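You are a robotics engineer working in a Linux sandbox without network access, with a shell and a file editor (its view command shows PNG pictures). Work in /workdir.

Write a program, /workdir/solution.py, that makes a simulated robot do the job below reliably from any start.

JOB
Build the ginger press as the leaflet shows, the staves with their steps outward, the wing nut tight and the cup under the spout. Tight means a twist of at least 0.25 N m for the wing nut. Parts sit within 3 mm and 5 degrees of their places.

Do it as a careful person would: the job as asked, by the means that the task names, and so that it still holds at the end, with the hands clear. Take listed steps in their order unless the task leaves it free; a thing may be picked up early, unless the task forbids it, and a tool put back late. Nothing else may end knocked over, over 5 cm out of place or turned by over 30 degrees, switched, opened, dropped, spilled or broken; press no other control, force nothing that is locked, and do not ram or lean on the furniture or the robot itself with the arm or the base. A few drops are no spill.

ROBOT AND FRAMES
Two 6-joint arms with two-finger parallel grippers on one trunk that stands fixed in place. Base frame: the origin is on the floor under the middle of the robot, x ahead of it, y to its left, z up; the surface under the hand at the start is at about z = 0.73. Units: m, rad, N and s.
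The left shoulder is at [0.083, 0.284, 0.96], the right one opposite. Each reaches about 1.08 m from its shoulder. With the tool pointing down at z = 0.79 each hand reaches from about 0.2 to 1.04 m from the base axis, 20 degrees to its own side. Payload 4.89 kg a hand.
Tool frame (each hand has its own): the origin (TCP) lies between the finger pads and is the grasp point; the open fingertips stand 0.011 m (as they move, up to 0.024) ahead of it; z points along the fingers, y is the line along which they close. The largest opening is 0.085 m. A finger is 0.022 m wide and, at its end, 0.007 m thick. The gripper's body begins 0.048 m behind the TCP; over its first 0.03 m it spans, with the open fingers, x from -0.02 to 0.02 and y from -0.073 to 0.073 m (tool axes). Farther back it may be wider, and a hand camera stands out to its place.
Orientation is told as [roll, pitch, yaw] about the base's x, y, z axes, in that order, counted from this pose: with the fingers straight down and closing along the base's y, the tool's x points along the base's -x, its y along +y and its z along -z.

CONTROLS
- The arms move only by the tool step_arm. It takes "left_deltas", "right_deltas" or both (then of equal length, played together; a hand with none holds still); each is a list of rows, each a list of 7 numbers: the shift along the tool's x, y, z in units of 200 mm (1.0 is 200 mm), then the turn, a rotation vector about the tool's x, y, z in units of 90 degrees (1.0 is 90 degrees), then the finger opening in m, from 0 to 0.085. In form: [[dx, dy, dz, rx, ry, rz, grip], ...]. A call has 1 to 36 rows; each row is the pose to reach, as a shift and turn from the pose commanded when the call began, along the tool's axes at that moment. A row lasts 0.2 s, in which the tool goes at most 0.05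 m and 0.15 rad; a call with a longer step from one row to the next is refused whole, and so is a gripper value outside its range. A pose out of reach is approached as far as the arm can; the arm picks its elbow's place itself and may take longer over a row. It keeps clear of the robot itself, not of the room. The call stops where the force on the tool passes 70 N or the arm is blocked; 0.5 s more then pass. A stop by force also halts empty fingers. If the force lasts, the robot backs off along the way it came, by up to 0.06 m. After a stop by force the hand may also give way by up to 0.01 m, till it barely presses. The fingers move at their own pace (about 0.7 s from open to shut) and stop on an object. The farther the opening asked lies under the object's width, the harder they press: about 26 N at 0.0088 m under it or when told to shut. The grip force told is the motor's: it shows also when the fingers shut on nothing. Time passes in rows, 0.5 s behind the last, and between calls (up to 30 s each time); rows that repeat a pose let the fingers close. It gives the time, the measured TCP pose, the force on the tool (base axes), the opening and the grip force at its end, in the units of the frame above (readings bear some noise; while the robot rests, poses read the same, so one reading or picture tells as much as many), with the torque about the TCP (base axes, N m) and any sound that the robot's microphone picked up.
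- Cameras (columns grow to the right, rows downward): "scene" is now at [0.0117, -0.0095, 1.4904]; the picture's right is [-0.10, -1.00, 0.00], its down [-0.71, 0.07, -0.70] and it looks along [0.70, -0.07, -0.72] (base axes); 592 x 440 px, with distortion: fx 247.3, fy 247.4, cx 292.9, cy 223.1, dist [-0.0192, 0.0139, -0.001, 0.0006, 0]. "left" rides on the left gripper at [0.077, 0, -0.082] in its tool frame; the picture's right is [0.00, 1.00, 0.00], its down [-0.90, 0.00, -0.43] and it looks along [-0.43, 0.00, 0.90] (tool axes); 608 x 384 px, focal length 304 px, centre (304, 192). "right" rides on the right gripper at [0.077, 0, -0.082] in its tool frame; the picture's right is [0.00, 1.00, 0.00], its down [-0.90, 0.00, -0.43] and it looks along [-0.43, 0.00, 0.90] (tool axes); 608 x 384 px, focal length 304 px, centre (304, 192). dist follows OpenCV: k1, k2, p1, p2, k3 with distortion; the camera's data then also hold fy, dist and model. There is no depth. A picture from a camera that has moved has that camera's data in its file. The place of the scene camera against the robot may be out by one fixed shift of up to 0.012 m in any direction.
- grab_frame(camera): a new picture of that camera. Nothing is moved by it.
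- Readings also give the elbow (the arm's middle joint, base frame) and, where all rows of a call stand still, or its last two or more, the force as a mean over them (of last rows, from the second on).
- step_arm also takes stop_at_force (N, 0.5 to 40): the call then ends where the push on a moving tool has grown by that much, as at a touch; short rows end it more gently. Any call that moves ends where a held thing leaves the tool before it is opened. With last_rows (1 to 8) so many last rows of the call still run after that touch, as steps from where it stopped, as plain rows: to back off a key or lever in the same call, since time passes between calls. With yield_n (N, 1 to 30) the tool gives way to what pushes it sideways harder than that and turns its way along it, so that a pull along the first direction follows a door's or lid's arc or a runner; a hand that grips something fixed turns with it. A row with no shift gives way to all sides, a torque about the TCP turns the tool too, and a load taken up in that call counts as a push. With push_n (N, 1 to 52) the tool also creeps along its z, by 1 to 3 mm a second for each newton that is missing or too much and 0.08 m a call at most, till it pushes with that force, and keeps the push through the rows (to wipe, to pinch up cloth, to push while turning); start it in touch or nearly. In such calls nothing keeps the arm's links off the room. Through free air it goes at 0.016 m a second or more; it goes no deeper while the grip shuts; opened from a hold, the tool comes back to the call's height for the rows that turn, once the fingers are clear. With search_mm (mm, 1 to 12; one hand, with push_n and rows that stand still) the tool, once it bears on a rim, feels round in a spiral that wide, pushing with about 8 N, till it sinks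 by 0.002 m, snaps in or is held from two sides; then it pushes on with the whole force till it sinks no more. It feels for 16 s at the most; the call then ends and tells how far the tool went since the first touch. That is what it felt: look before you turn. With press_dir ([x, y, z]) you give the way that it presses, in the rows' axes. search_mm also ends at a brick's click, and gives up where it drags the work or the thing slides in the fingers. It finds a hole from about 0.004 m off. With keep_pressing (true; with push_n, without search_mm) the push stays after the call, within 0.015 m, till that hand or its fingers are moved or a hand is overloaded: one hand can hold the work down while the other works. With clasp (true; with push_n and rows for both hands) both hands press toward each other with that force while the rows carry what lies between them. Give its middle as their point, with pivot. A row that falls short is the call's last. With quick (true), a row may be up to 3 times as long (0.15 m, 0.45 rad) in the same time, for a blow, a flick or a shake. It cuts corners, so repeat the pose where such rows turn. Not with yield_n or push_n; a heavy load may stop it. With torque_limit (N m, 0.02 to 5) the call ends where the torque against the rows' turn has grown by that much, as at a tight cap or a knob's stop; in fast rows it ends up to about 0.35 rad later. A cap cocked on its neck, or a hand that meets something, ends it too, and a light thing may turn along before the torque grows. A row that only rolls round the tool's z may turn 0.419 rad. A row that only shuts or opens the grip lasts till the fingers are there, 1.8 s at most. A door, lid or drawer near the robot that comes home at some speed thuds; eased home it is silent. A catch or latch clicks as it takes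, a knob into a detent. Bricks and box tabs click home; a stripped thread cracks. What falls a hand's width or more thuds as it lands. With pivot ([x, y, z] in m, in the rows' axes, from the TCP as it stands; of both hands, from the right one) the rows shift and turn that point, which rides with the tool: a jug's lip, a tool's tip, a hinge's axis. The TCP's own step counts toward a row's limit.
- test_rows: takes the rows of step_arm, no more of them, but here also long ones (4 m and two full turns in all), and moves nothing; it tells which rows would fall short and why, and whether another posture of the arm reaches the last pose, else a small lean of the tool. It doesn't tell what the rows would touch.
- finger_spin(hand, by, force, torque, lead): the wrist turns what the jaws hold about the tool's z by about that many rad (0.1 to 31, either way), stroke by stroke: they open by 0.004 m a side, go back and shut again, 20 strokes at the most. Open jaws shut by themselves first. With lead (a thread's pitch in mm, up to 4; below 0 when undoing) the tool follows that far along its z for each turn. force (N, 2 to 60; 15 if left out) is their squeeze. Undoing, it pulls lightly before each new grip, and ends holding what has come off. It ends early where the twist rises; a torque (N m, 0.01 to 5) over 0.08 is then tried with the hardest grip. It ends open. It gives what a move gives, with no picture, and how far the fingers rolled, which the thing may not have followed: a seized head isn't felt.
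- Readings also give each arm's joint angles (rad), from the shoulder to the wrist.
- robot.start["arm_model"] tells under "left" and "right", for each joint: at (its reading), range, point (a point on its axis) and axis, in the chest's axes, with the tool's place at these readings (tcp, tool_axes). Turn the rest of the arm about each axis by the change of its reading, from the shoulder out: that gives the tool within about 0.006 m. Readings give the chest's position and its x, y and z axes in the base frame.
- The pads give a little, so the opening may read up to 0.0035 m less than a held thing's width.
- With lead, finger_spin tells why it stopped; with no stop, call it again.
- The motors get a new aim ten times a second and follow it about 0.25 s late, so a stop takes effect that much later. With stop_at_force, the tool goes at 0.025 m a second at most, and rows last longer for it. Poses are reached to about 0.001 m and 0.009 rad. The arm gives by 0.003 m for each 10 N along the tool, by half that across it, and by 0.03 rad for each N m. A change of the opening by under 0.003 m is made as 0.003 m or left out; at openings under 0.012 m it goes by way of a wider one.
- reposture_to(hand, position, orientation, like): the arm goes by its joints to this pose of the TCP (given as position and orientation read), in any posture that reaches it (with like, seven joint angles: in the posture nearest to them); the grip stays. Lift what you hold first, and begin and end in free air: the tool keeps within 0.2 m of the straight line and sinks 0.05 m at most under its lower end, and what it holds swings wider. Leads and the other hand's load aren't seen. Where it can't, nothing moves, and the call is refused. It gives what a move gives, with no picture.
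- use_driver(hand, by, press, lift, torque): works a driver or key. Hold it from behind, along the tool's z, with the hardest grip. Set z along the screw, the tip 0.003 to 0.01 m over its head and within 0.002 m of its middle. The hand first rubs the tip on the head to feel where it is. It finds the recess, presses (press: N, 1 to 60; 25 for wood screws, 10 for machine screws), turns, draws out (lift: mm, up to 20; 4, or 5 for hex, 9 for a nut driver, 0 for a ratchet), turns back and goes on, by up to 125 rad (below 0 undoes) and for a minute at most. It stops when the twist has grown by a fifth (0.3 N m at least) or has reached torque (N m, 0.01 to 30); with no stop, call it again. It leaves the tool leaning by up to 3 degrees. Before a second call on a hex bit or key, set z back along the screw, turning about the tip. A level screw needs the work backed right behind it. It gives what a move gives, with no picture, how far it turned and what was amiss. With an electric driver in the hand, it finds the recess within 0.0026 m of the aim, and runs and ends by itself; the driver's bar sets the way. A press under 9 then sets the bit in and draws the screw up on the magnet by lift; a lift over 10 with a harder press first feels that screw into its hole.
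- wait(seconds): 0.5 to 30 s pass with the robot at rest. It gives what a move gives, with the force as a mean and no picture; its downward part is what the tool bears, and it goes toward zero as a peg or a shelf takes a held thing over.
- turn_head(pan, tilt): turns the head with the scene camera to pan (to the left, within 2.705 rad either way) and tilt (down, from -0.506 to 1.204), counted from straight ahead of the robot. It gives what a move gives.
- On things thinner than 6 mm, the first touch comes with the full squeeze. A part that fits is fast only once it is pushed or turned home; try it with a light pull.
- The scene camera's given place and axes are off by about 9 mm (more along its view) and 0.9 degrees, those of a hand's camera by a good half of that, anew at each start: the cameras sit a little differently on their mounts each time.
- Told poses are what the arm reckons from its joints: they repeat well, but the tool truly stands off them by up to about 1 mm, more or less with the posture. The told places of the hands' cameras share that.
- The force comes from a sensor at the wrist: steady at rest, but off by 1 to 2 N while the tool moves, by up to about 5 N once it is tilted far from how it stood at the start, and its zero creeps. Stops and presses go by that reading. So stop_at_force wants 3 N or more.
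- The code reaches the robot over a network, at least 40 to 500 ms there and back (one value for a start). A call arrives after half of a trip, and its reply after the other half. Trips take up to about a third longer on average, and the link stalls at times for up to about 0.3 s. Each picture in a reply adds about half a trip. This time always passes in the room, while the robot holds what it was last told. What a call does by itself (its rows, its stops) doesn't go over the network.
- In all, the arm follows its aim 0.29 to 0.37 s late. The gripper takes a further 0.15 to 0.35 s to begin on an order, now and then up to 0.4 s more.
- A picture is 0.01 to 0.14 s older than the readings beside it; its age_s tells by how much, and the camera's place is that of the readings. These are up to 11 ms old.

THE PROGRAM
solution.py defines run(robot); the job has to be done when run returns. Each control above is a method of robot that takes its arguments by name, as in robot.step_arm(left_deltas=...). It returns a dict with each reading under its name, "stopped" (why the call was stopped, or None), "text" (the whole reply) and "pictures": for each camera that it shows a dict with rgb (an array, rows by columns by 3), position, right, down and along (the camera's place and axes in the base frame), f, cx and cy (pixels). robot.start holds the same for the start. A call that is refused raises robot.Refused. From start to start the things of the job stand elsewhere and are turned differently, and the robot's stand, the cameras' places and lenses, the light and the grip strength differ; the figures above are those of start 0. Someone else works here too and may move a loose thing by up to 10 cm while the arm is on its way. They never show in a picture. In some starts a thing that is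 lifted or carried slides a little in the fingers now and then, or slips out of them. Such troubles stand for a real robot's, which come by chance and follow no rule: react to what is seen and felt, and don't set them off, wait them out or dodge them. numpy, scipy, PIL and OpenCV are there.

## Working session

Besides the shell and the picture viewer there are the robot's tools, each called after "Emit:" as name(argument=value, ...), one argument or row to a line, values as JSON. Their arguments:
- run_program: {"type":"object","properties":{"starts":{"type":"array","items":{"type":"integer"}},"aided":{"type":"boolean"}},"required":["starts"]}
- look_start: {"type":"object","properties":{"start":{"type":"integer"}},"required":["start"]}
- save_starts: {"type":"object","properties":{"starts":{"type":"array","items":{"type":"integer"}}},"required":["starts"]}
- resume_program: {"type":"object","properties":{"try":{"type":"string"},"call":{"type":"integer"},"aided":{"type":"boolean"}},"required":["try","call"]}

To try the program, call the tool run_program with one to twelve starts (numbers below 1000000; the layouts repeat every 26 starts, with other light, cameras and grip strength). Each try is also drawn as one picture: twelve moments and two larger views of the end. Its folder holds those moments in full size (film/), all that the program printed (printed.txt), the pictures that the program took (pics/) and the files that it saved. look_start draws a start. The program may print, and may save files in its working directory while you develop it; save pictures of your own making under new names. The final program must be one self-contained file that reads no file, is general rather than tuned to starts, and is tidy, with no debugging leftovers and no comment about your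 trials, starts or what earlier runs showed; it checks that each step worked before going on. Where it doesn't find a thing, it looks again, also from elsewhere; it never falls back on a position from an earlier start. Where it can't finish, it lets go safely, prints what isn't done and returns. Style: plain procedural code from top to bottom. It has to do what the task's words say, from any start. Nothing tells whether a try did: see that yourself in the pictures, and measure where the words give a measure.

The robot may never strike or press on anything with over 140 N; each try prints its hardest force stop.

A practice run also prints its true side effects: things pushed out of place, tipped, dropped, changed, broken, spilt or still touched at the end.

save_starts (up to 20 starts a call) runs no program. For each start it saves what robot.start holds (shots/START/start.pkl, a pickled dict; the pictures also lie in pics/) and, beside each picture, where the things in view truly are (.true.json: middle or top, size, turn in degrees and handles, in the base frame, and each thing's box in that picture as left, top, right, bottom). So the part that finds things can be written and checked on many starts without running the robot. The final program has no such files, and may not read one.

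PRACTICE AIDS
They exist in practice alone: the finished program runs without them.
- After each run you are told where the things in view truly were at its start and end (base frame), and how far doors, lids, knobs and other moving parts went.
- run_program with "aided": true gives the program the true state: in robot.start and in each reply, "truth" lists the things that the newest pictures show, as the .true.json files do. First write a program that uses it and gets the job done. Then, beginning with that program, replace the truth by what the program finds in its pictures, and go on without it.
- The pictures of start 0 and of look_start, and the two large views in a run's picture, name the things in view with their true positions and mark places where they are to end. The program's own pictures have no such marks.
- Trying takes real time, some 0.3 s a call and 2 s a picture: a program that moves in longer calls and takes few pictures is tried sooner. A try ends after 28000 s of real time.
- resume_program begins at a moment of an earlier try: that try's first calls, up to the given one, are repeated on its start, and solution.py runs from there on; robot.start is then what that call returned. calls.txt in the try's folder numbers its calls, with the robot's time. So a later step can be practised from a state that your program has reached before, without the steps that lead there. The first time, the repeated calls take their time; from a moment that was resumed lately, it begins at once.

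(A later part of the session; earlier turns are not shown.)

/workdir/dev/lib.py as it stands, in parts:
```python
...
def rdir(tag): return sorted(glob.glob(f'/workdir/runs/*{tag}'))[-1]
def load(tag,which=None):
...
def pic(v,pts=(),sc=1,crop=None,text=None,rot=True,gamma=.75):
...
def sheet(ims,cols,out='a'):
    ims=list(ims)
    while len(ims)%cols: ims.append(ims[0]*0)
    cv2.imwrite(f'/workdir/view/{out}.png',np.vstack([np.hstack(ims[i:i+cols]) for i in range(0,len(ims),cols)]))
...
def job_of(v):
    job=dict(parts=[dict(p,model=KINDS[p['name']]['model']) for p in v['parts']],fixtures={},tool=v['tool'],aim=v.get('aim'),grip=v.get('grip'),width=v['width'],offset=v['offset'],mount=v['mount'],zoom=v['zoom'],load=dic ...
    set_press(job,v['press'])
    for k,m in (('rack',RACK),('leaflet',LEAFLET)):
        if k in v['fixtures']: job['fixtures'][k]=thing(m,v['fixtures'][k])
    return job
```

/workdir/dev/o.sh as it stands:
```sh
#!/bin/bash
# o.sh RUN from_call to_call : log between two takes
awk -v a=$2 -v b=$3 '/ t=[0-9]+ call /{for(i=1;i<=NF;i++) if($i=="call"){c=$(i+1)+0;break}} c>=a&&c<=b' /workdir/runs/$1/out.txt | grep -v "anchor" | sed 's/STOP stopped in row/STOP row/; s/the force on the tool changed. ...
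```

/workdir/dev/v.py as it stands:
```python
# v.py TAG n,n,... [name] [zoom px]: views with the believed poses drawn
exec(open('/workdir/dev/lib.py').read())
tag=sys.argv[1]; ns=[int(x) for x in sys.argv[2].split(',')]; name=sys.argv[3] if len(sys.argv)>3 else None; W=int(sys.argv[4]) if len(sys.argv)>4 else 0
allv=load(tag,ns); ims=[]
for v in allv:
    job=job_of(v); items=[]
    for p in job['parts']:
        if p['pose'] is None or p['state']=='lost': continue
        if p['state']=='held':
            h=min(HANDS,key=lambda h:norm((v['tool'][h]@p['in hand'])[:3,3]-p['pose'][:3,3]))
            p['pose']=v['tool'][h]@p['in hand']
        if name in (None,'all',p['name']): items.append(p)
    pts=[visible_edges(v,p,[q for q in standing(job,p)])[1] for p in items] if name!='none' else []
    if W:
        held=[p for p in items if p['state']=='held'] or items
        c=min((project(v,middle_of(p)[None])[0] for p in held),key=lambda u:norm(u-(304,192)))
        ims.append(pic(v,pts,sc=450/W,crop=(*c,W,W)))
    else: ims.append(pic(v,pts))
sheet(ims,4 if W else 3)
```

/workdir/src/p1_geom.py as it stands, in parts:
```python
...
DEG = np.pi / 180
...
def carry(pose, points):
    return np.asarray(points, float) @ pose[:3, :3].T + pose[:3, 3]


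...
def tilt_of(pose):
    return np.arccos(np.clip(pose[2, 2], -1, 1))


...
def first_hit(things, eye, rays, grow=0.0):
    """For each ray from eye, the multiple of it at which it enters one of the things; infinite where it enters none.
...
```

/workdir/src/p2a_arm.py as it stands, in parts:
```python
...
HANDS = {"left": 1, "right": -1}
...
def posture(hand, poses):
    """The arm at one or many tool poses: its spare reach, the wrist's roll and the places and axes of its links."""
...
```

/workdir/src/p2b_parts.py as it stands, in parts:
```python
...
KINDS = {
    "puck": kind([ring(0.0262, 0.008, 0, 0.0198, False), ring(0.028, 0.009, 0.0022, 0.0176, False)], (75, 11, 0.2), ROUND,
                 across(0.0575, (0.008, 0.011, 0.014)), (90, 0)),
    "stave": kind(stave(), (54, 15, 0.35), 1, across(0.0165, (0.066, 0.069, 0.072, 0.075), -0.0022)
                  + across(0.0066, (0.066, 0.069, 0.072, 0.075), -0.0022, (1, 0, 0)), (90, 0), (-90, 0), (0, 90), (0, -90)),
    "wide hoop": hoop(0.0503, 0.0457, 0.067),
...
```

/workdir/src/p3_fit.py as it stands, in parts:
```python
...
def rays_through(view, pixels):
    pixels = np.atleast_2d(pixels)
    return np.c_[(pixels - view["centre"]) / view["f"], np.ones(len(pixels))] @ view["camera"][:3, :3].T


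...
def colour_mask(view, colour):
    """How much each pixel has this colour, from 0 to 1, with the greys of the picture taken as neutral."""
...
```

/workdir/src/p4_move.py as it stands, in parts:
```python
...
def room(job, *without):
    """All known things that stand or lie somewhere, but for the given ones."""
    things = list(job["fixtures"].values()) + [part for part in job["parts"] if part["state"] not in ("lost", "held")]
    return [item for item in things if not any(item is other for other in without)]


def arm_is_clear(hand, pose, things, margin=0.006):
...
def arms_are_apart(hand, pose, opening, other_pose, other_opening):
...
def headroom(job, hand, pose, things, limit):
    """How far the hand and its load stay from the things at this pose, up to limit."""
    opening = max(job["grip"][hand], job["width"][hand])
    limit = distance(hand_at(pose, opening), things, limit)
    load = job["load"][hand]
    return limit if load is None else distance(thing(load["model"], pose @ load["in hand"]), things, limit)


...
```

View /workdir/view/a.png

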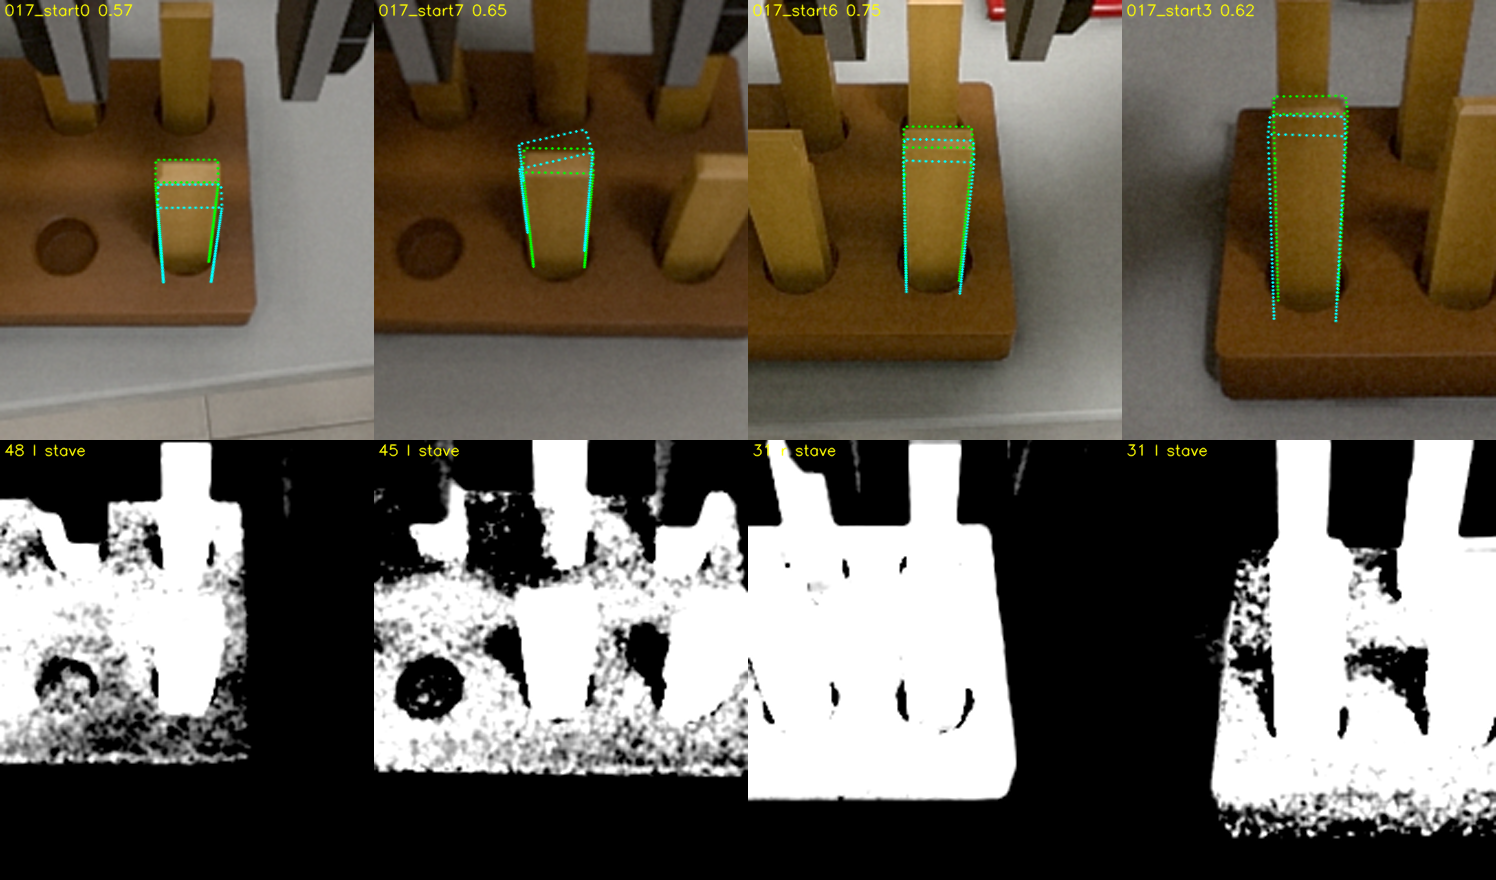

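```bash
cd /workdir
dev/o.sh 017_start20 393 410 150 | grep -v "entry\|grip"; echo ...; dev/o.sh 017_start20 520 800 160 | grep -v "entry\|down" | head -60; echo; dev/o.sh 017_start3 521 560 160 | grep -v "entry\|down"; dev/o.sh 017_start2 94 94 | head -5;  dev/o.sh 017_start1 226 226 | head -3
```

```text
wide hoop t=768 call 393 ('table' [0.738 -0.02 0.73]) l c=5.03 w=6.2 at [36 30 12] lean 45/45 up0 sp 52/271 roll 5/4 op 24.2 drop 1.5 rel 24.2
v107l   seen wide hoop 0.45 [-0.3 0.4 -0.3] [-0.1 0.1 -0.5]
v108l   in hand 1 0.65 0.65 [1.3 0.8 -1.9] [2.1 -0.3 -1.5] foot [-2.4 0.9 2.5] w 5.6
  down 1.6 False [-1.6 0.4 -0.6]
wide hoop t=801 call 410 press r c=5.04 w=9.0 at [59 0 13] lean 45/45 up0 sp 351/38 roll 9/86 op 27.0 drop 2.0 rel 27.0
v109r   seen wide hoop 0.56 [1.9 -0.1 0.3] [0.2 -0.2 -1.4]
v110l v111r   in hand 2 0.47 0.5 [-0.8 -0.1 -0.1] [-0.2 4.0 -0.3] foot [-0.2 -0.7 -3.5] w 10.0
v112l v113r   in hand 2 0.49 0.49 [-0.1 0.2 -0.3] [0.4 0.1 -0.2] foot [0.1 -0.2 0.2] w 10.0
v114l v115r   in hand 2 0.55 0.55 [0.3 0.1 -0.0] [0.1 0.8 0.4] foot [0.2 -0.4 -1.1] w 10.0
  down 4.0 False [-0.4 -0.4 3.0]
v116l v117r   seated 2 [0.33 0.28 0.15] [0.5 0.1 0.1] [0.1 -0.0 0.5]
v118r   seated 2 [0.45 0.2 0.2] [0.4 0.5 -0.3] [0.0 -0.2 0.1]
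v119r   seated 2 [0.38 0.23 0.24] [0.3 0.6 -0.8] [0.6 0.0 -0.1]
v120r   seated 2 [0.41 0.25 0.22] [0.1 0.8 -0.3] [0.4 -0.0 -0.0]
NOT SEATED
...
washer t=1009 call 524 press r c=3.24 w=28.0 at [5 0 12] lean 30/30 up0 sp 345/63 roll 0/-2 op 46.0 drop 6.0 rel 46.0
v137r   seen washer 0.81 [-0.0 0.2 -0.0] [-0.0 -0.0 1.4]
  grip 28.0 27.2 41.3 [2.0 0.9 1.4] [-0.6 0.2 -0.1]
v138l v139r   in hand 2 0.72 0.72 [0.1 0.1 0.0] [-0.1 0.5 0.1] foot [-0.2 0.1 -0.0] w 27.2
v140l v141r   seated 2 [0.76 0.75 0.3] [1.0 0.6 -0.0] [-0.0 -0.5 0.0]
wing nut t=1045 call 545 ('table' [0.745 -0.007 0.742]) r c=0.63 w=57.4 at [0 0 19] lean 15/15 up0 sp 43/173 roll -9/8 op 75.4 drop 1.5 rel 75.4
v142r   seen wing nut 0.79 [-0.8 0.5 0.0] [0.0 -0.0 -0.4]
  grip 57.4 58.0 42.1 [0.5 1.1 0.8] [0.3 -0.0 -0.0]
   # 554 step_arm STOP row 5 (right hand): the held thing left the tool; the commanded pose is now the 
SETBACK the wing nut slipped out of the right hand
v143r wing nut t=1063 call 556 ('table' [0.738 -0.02 0.76]) r c=2.19 w=57.4 at [0 5 16] lean 30/30 up0 sp 32/252 roll -19/9 op 75.4 drop 1.5 rel 75.4
v144r   seen wing nut 0.71 [-0.9 1.0 -0.1] [-0.0 -0.0 0.5]
  grip 57.4 58.0 41.3 [1.2 0.6 1.9] [-0.3 -0.3 0.2]
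v145r   in hand 1 0.74 0.74 [-0.2 0.5 -0.1] [-0.1 -0.2 0.1] foot [-0.2 0.4 0.2] w 58.0
wing nut t=1089 call 571 ('table' [0.738 -0.14 0.76]) l c=0.42 w=24.0 at [0 0 12] lean 0/0 up0 sp 118/46 roll -36/0 op 42.0 drop 1.5 rel 42.0
v146l   seen wing nut 0.64 [0.9 0.6 0.1] [0.0 -0.0 0.8]
  grip 24.0 24.0 42.1 [0.2 0.7 0.1] [0.4 -0.7 0.8]
   # 579 step_arm STOP row 5 (left hand): the held thing left the tool; the commanded pose is now the  
SETBACK the wing nut slipped out of the left hand
v147r wing nut t=1112 call 582 ('table' [0.738 -0.14 0.76]) l c=0.42 w=24.0 at [0 0 12] lean 0/0 up0 sp 116/46 roll -35/0 op 42.0 drop 1.5 rel 42.0
v148l   seen wing nut 0.64 [-0.3 0.6 0.1] [0.0 0.0 0.2]
  grip 24.0 24.0 42.0 [0.9 0.2 -0.8] [-0.2 -0.4 -0.4]
   # 592 step_arm STOP row 4 (left hand): the held thing left the tool; the commanded pose is now the  
SETBACK the wing nut slipped out of the left hand
v149r wing nut t=1141 call 595 ('table' [0.778 0.02 0.76]) l c=0.23 w=24.0 at [0 0 12] lean 0/0 up0 sp 73/104 roll -23/-10 op 42.0 drop 1.5 rel 42.0
v150l   seen wing nut 0.64 [-0.6 -0.1 0.1] [0.0 -0.0 0.3]
  grip 24.0 24.0 41.6 [0.0 0.4 0.1] [0.5 -0.2 -0.3]
v151l   in hand 1 0.65 0.65 [1.4 0.7 -0.7] [0.2 -2.0 -0.4] foot [-1.1 1.5 0.7] w 24.0
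wing nut t=1167 call 611 ('table' [0.738 -0.08 0.76]) l c=0.20 w=24.0 at [0 0 12] lean 0/0 up0 sp 104/83 roll -10/-2 op 42.0 drop 1.5 rel 42.0
v152l   seen wing nut 0.66 [0.4 -0.1 0.1] [-0.0 -0.0 -0.3]
  grip 24.0 24.5 41.9 [-0.8 0.6 0.4] [-0.2 -0.1 0.2]
v153l   in hand 1 0.66 0.66 [0.1 0.5 -0.1] [0.4 0.1 -0.1] foot [0.2 0.5 0.1] w 24.0
wing nut t=1186 call 626 ('table' [0.738 0.02 0.76]) l c=0.08 w=24.0 at [0 0 12] lean 0/0 up0 sp 83/139 roll -2/-9 op 42.0 drop 1.5 rel 42.0
v154l   seen wing nut 0.67 [0.7 0.2 0.0] [0.0 0.0 0.1]
  grip 24.0 24.5 41.9 [-0.1 -0.3 -0.2] [0.1 -0.1 -0.1]
v155l   in hand 1 0.66 0.66 [0.5 0.9 -0.3] [0.2 -0.1 0.1] foot [0.1 1.1 0.3] w 24.5
wing nut t=1205 call 641 ('table' [0.738 -0.08 0.76]) l c=0.20 w=24.0 at [0 0 12] lean 0/0 up0 sp 139/83 roll -9/-2 op 42.0 drop 1.5 rel 42.0
v156l   seen wing nut 0.69 [0.2 -0.7 0.1] [-0.0 -0.0 0.1]
  grip 24.0 24.5 41.4 [0.8 -0.1 0.0] [-0.2 0.3 0.1]
v157l   in hand 1 0.6 0.65 [0.3 0.9 -1.1] [0.1 0.4 -0.0] foot [0.3 0.9 1.1] w 24.5
wing nut t=1226 call 656 ('table' [0.738 0.02 0.76]) l c=0.08 w=24.0 at [0 0 12] lean 0/0 up0 sp 83/139 roll -2/-9 op 42.0 drop 1.5 rel 42.0
v158l   seen wing nut 0.71 [0.8 -1.0 0.1] [0.0 0.0 0.4]
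  grip 24.0 24.0 41.9 [0.2 0.8 0.5] [-0.3 -0.2 0.0]
v159l   in hand 1 0.63 0.63 [0.1 0.9 0.0] [-0.2 -0.5 0.1] foot [0.2 0.9 -0.0] w 24.0
wing nut t=1245 call 671 ('table' [0.738 -0.08 0.76]) l c=0.20 w=24.0 at [0 0 12] lean 0/0 up0 sp 139/83 roll -9/-2 op 42.0 drop 1.5 rel 42.0
v160l   seen wing nut 0.67 [-0.6 -0.4 0.0] [0.0 0.0 0.3]
  grip 24.0 24.5 41.8 [1.2 -0.6 -0.2] [0.1 0.2 -0.0]
v161l   in hand 1 0.65 0.65 [0.2 0.7 0.1] [0.3 0.6 -0.0] foot [0.3 0.7 -0.1] w 24.0
wing nut t=1263 call 686 ('table' [0.738 0.02 0.76]) l c=0.08 w=24.0 at [0 0 12] lean 0/0 up0 sp 83/139 roll -2/-9 op 42.0 drop 1.5 rel 42.0
v162l   seen wing nut 0.69 [0.2 -0.4 0.1] [0.0 0.0 0.3]
  grip 24.0 24.0 41.5 [0.2 0.6 0.7] [0.2 -0.2 0.3]
v163l   in hand 1 0.65 0.65 [0.4 0.8 -1.0] [-0.1 0.6 0.0] foot [0.1 0.8 1.0] w 24.0
wing nut t=1282 call 701 ('table' [0.738 -0.08 0.76]) l c=0.20 w=24.0 at [0 0 12] lean 0/0 up0 sp 139/83 roll -9/-2 op 42.0 drop 1.5 rel 42.0
v164l   seen wing nut 0.64 [1.0 -0.7 0.1] [0.0 0.0 0.1]
  grip 24.0 24.5 41.9 [0.0 0.4 0.3] [0.2 -0.1 0.1]
v165l   in hand 1 0.65 0.65 [0.6 0.8 -0.2] [0.2 0.4 0.1] foot [-0.0 1.0 0.2] w 24.5
wing nut t=1301 call 716 ('table' [0.738 0.02 0.76]) l c=0.08 w=24.0 at [0 0 12] lean 0/0 up0 sp 83/139 roll -2/-9 op 42.0 drop 1.5 rel 42.0
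v166l   seen wing nut 0.74 [-1.1 0.4 0.1] [0.0 0.0 -1.1]
  grip 24.0 24.5 42.0 [0.4 0.1 0.2] [0.2 -0.4 -0.4]
v167l   in hand 1 0.65 0.65 [1.3 1.2 -0.8] [-0.2 -0.2 0.1] foot [-0.6 1.7 0.8] w 24.5

wing nut t=1116 call 521 ('table' [0.687 -0.1 0.729]) r c=4.22 w=57.4 at [0 0 19] lean 30/60 up1 sp 20/71 roll -150/39 op 75.4 drop 1.5 rel 75.4
v136r   seen wing nut 0.76 [0.6 0.5 0.1] [0.0 -0.0 -0.1]
  grip 57.4 58.0 23.8 [1.3 -1.6 -0.1] [0.0 -0.1 0.3]
   # 531 step_arm STOP row 5 (right hand): the held thing left the tool; the commanded pose is now the 
SETBACK the wing nut slipped out of the right hand
v137r wing nut t=1151 call 533 press r c=0.39 w=24.0 at [0 0 12] lean 15/15 up0 sp 223/46 roll -46/-3 op 42.0 drop -1.0 rel 42.0
v138r   seen wing nut 0.64 [-0.1 0.1 0.1] [0.0 0.0 0.2]
  grip 24.0 23.9 23.6 [0.4 -1.2 1.3] [0.1 -0.1 -0.6]
v139l v140r   in hand 2 0.65 0.65 [0.7 -0.3 2.0] [-0.4 0.3 0.3] foot [-0.1 -0.2 -2.1] w 23.9
   # 550 step_arm STOP row 5 (right hand): force
v141l v142r   seated 2 [0.7 0.69 0.69] [-0.5 -0.6 0.3] [0.2 0.6 -0.1]
swing left 15.0 -77.3747 22.6253
v143l   nut 0.82 z 106.2 dyaw -0.2
  stroke 0 15 -77 w 23.9 twist -0.048 0.099 [0.54 -3.38 0.66] t 1226.9
v144l   nut 0.75 z 106.0 dyaw 0.7
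  stroke 1 14 -77 w 58.0 twist -0.058 0.117 [3.22 -2.15 1.9] t 1244.0
v145l   nut 0.84 z 105.3 dyaw -0.6
  stroke 0 12 -77 w 23.9 twist -0.037 0.103 [1.45 -3.56 1.09] t 1260.6
v146l   nut 0.75 z 104.8 dyaw 0.6
  stroke 1 13 -77 w 58.0 twist -0.035 0.087 [0.01 -2.39 1.11] t 1278.2
v147l   nut 0.84 z 104.4 dyaw -0.5
  stroke 0 12 -77 w 23.9 twist -0.047 0.121 [1.83 -3.67 1.98] t 1294.6
v148l   nut 0.75 z 104.0 dyaw 0.5
  stroke 1 13 -77 w 58.0 twist -0.013 0.063 [3.88 -5.22 2.53] t 1312.4
v149l   nut 0.82 z 103.7 dyaw -0.7
  stroke 0 12 -77 w 23.9 twist -0.025 0.105 [0.62 -3.65 1.32] t 1330.2
v150l   nut 0.75 z 103.4 dyaw 0.6
  stroke 1 13 -77 w 58.0 twist -0.026 0.1 [2.08 -4.02 3.11] t 1347.2
v151l   nut 0.83 z 102.8 dyaw -0.4
  stroke 0 12 -78 w 23.9 twist -0.029 0.107 [1.12 -4.17 1.25] t 1364.7
v152l   nut 0.71 z 102.4 dyaw 0.4
  stroke 1 13 -77 w 58.0 twist -0.036 0.092 [1.3 -1.41 1.33] t 1382.4
v153l   nut 0.83 z 101.5 dyaw -0.5
  stroke 0 12 -77 w 23.9 twist -0.06 0.127 [0.91 -1.85 1.59] t 1401.0
v154l   nut 0.71 z 101.5 dyaw 0.4
  stroke 1 13 -77 w 58.0 twist -0.046 0.108 [0.26 -3.44 1.46] t 1417.5
v155l   nut 0.83 z 100.7 dyaw -0.3
  stroke 0 12 -77 w 23.9 twist -0.059 0.134 [2.06 -4.38 1.7] t 1435.0
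v156l   nut 0.74 z 100.5 dyaw 0.4
  stroke 1 13 -77 w 58.0 twist -0.024 0.102 [1.34 -3.99 0.74] t 1452.4
v157l   nut 0.81 z 99.9 dyaw -0.7
  stroke 0 12 -77 w 23.9 twist -0.005 0.084 [0.85 -4.0 2.14] t 1469.5
v158l   nut 0.73 z 99.4 dyaw 0.5
  stroke 1 13 -77 w 58.0 twist -0.035 0.114 [0.86 -3.32 2.41] t 1487.3
v159l   nut 0.81 z 99.3 dyaw -0.6
  stroke 0 12 -77 w 23.9 twist -0.047 0.123 [1.53 -4.07 1.28] t 1503.9
v160l   nut 0.75 z 98.5 dyaw 0.6
  stroke 1 13 -77 w 58.0 twist -0.023 0.102 [0.91 -3.86 2.13] t 1522.7
v161l   nut 0.83 z 98.4 dyaw -0.7
  stroke 0 12 -77 w 23.9 twist -0.048 0.16 [0.18 -4.19 0.82] t 1548.0
v162l   nut 0.77 z 98.0 dyaw 0.6
  stroke 1 13 -77 w 58.0 twist -0.035 0.117 [0.1 -2.43 1.96] t 1573.8
v163l   nut 0.82 z 97.8 dyaw -0.6
  stroke 0 12 -77 w 23.9 twist -0.027 0.138 [0.57 -3.87 2.15] t 1598.0
v164l   nut 0.73 z 97.0 dyaw 1.0
  stroke 1 14 -77 w 58.0 twist -0.037 0.095 [0.8 -2.24 2.69] t 1622.3
v165l   nut 0.79 z 96.9 dyaw -0.4
  stroke 0 12 -77 w 23.9 twist -0.015 0.128 [0.18 -3.96 1.77] t 1645.6
v166l   nut 0.76 z 96.7 dyaw 0.7
   # 777 step_arm STOP row 36 (left hand): the torque grew by the amount asked; the commanded pose is  
  stroke 1 13 -68 w 58.0 twist -0.037 -0.027 [-0.9 -1.29 0.08] t 1668.3
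    aim -68.7 0.232
    aim -69.7 0.261
    aim -70.7 0.229
    aim -71.7 0.333
    aim -72.7 0.26
    aim -73.7 0.305
    aim -74.7 0.299
    aim -75.7 0.34
    aim -76.7 0.406
v167l   nut 0.75 z 96.4 dyaw 0.6
stave t=228 call 94 press r c=1.96 w=16.5 at [-2 0 66] lean 15/15 up0 sp 61/74 roll -32/-53 op 27.5 drop 1.5 rel 34.5
v34r   seen stave 0.86 [-0.1 0.4 0.0] [-0.1 0.0 0.1]
  grip 16.5 16.3 36.1 [0.7 -0.7 0.9] [0.2 -0.7 -0.4]
SETBACK no free way for the left hand
set down stave [0.639 0.02 0.73]
stave t=477 call 226 press l c=3.13 w=16.5 at [-2 0 75] lean 15/15 up1 sp 55/38 roll 0/125 op 27.5 drop 10.5 rel 34.5
SETBACK no free way for the right hand
stave t=477 call 226 press l c=3.13 w=16.5 at [-2 0 75] lean 15/15 up1 sp 55/38 roll 0/125 op 27.5 drop 10.5 rel 34.5
```

```bash
cd /workdir && cat > dev/t14.py <<'E'
exec(open('/workdir/dev/lib.py').read())
ims=[]
for tag,ns in (('017_start20',range(142,151)),('017_start3',range(135,139))):
  for v in load(tag,ns):
    T=v['truth']; T=T['things'] if isinstance(T,dict) else T
    nut=[p for p in v['parts'] if p['name']=='wing nut'][0]
    print(v['n'],[(t['centre'],t['yaw'],t['tilt']) for t in T if t['name']=='wing nut'],nut['state'],carry(nut['pose'],KINDS['wing nut']['model']['middle']).round(3),round(tilt_of(nut['pose'])/DEG))
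    if v['n'] in (142,143,146,147,149,136,137,138): ims.append(pic(v,sc=.62))
sheet(ims,4)
E
python dev/t14.py
cat > dev/t15.py <<'E'
exec(open('/workdir/dev/lib.py').read())
def states(tag):
    S=[]
    with open(rdir(tag)+'/states.pkl','rb') as f:
        while True:
            try: S.append(pickle.load(f))
            except EOFError: return S
for tag in ('017_start1','017_start2'):
    s=states(tag)[-1]; v=load(tag,['stave'])[-1]
    for x in (s,v):
      for h in HANDS:
        T=x['aim'][h]; a=posture(h,T); print(tag,h,T[:3,3].round(3),T[:3,2].round(2),'roll',round(a['roll']/DEG),'spare',round(a['spare'],3),round(x['width'][h],3))
    job=job_of(s); print(arms_are_apart('left',s['aim']['left'],s['width']['left'],s['aim']['right'],s['width']['right']),[round(headroom(job,h,s['aim'][h],room(job),.03),4) for h in HANDS],[arm_is_clear(h,s['aim'][h],room(job),0) for h in HANDS])
E
python dev/t15.py
```

```text
142 [] loose [ 0.998 -0.356  0.742] 90
143 [] lost [ 0.997 -0.355  0.791] 90
144 [] loose [ 1.049 -0.373  0.745] 180
145 [] held [ 0.738 -0.02   0.785] 180
146 [] loose [ 0.738 -0.02   0.745] 180
147 [] lost [ 0.739 -0.02   0.784] 180
148 [] loose [ 0.74  -0.019  0.745] 180
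149 [] lost [ 0.737 -0.139  0.786] 180
150 [] loose [ 0.753 -0.076  0.745] 180
135 [] loose [ 0.831 -0.327  0.742] 90
136 [] loose [ 0.831 -0.327  0.742] 90
137 [] lost [ 0.817 -0.305  0.797] 90
138 [] loose [ 0.798 -0.342  0.744] 0
017_start1 left [0.806 0.029 1.011] [ 0.11 -0.58 -0.81] roll -13 spare 0.128 0.085
017_start1 right [ 0.869 -0.088  0.979] [ 0.01 -0.   -1.  ] roll -122 spare 0.013 0.034
017_start1 left [0.806 0.029 1.011] [ 0.11 -0.58 -0.81] roll -13 spare 0.128 0.085
017_start1 right [ 0.869 -0.088  0.979] [ 0.01 -0.   -1.  ] roll -122 spare 0.013 0.034
False [0.03, 0.03] [True, True]
017_start2 left [0.858 0.028 1.021] [-0.07 -0.59 -0.81] roll -141 spare 0.034 0.085
017_start2 right [ 0.824 -0.057  0.955] [ 0.48  0.12 -0.87] roll -1 spare 0.169 0.076
017_start2 left [0.858 0.028 1.021] [-0.07 -0.59 -0.81] roll -141 spare 0.034 0.085
017_start2 right [0.697 0.229 0.87 ] [ 0.26  0.03 -0.96] roll -32 spare 0.055 0.028
True [0.03, 0.03] [True, True]
```

View /workdir/view/a.png

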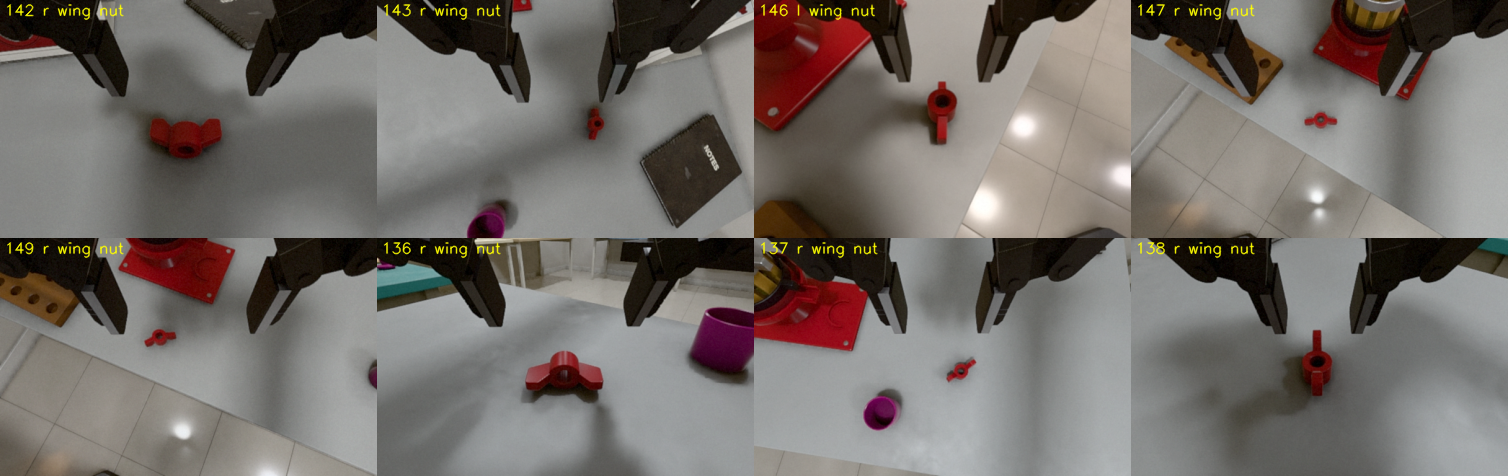

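```bash
cd /workdir && cat > dev/t16.py <<'E'
exec(open('/workdir/dev/lib.py').read())
def stats(v,job,items,others):
    h,w=v['rgb'].shape[:2]; px=np.mgrid[2:h:3,2:w:3].reshape(2,-1).T[:,::-1].astype(float); rays=rays_through(v,px); eye=v['camera'][:3,3]
    d=first_hit(items,eye,rays,-.0015); o=np.minimum(first_hit(others,eye,rays,.002),first_hit(v['hands'],eye,rays,.003)); s=px[d<o].astype(int)
    colour_mask(v,(0,1,1))
    return np.c_[v['hue'][s[:,1],s[:,0]],v['saturation'][s[:,1],s[:,0]],v['light'][s[:,1],s[:,0],1]]
for tag in ['017_start%d'%k for k in (0,1,2,3,6,7,14,20)]+['012_start10']:
    vs=load(tag,range(18,60)); job=job_of([v for v in vs if 'rack' in v['fixtures']][0]); st=[p for p in job['parts'] if p['name']=='stave']; R=job['fixtures']['rack']
    vs=[v for v in vs if v['tag'] in('survey','puck')]; job['parts']=st
    S=np.vstack([stats(v,job,st,[R,job['fixtures']['press']]) for v in vs]); K=np.vstack([stats(v,job,[R],st+[job['fixtures']['press']]) for v in vs])
    f=lambda A:' '.join(str(np.percentile(A[:,k],[10,50,90]).round(0 if k==0 else 2)) for k in range(3))
    print(tag[4:],'stave',f(S),'| rack',f(K))
E
python dev/t16.py
```

```text
start0 stave [50. 55. 59.] [0.43 0.56 0.64] [0.02 0.08 0.4 ] | rack [28. 40. 44.] [0.29 0.47 0.57] [0.   0.04 0.13]
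start1 stave [52. 56. 59.] [0.59 0.65 0.71] [0.06 0.17 0.36] | rack [29. 40. 43.] [0.36 0.55 0.63] [0.01 0.05 0.12]
start2 stave [54. 59. 61.] [0.54 0.65 0.7 ] [0.06 0.2  0.44] | rack [38. 48. 50.] [0.35 0.53 0.63] [0.02 0.08 0.2 ]
start3 stave [55. 59. 60.] [0.66 0.7  0.72] [0.08 0.15 0.22] | rack [37. 43. 45.] [0.46 0.61 0.67] [0.01 0.06 0.11]
start6 stave [48. 56. 59.] [0.42 0.58 0.64] [0.05 0.16 0.54] | rack [31. 43. 48.] [0.26 0.45 0.56] [0.01 0.11 0.26]
start7 stave [48. 56. 60.] [0.49 0.62 0.69] [0.03 0.14 0.45] | rack [30. 41. 45.] [0.33 0.52 0.62] [0.01 0.06 0.15]
start14 stave [54. 60. 62.] [0.5  0.68 0.73] [0.09 0.33 0.54] | rack [39. 47. 48.] [0.45 0.61 0.67] [0.01 0.08 0.17]
start20 stave [48. 55. 60.] [0.47 0.6  0.68] [0.03 0.11 0.49] | rack [29. 41. 46.] [0.29 0.5  0.62] [0.01 0.08 0.18]
start10 stave [55. 58. 61.] [0.47 0.59 0.68] [0.12 0.29 0.68] | rack [43. 46. 48.] [0.46 0.56 0.61] [0.01 0.09 0.12]
```

```bash
cd /workdir && python dev/v.py 017_start6 45,46,47,50,52,53 none && cp view/a.png view/b.png; python - <<'E'
exec(open('/workdir/dev/lib.py').read())
for tag in ('017_start6','017_start0'):
  vs=load(tag,range(44,100)); print([(v['n'],v['tag'],v['hand'][0]) for v in vs][-28:] if tag[-1]=='6' else '')
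  for v in vs:
    L=[p for p in v['parts'] if p['state']=='lost']
    if L and v['tag']!='survey': print(v['n'],[(p['name'],p['pose'][:3,3].round(3)) for p in L])
E
```

```text
[(44, 'stave', 'r'), (45, 'stave', 'l'), (46, 'stave', 'l'), (47, 'survey', 'l'), (48, 'survey', 'l'), (49, 'survey', 'l'), (50, 'survey', 'l'), (51, 'survey', 'r'), (52, 'survey', 'r'), (53, 'survey', 'r'), (54, 'survey', 'r'), (55, 'survey', 'l'), (56, 'survey', 'l'), (57, 'survey', 'l'), (58, 'survey', 'l'), (59, 'survey', 'r'), (60, 'survey', 'r'), (61, 'survey', 'r'), (62, 'survey', 'r'), (63, 'survey', 'l'), (64, 'survey', 'l'), (65, 'survey', 'l'), (66, 'survey', 'l'), (67, 'survey', 'r'), (68, 'survey', 'r'), (69, 'survey', 'r'), (70, 'survey', 'r')]
45 [('stave', array([0.75 , 0.066, 0.974]))]
46 [('stave', array([0.75 , 0.066, 0.974]))]

68 [('stave', array([0.728, 0.149, 0.884]))]
70 [('stave', array([0.77 , 0.102, 0.884]))]
```

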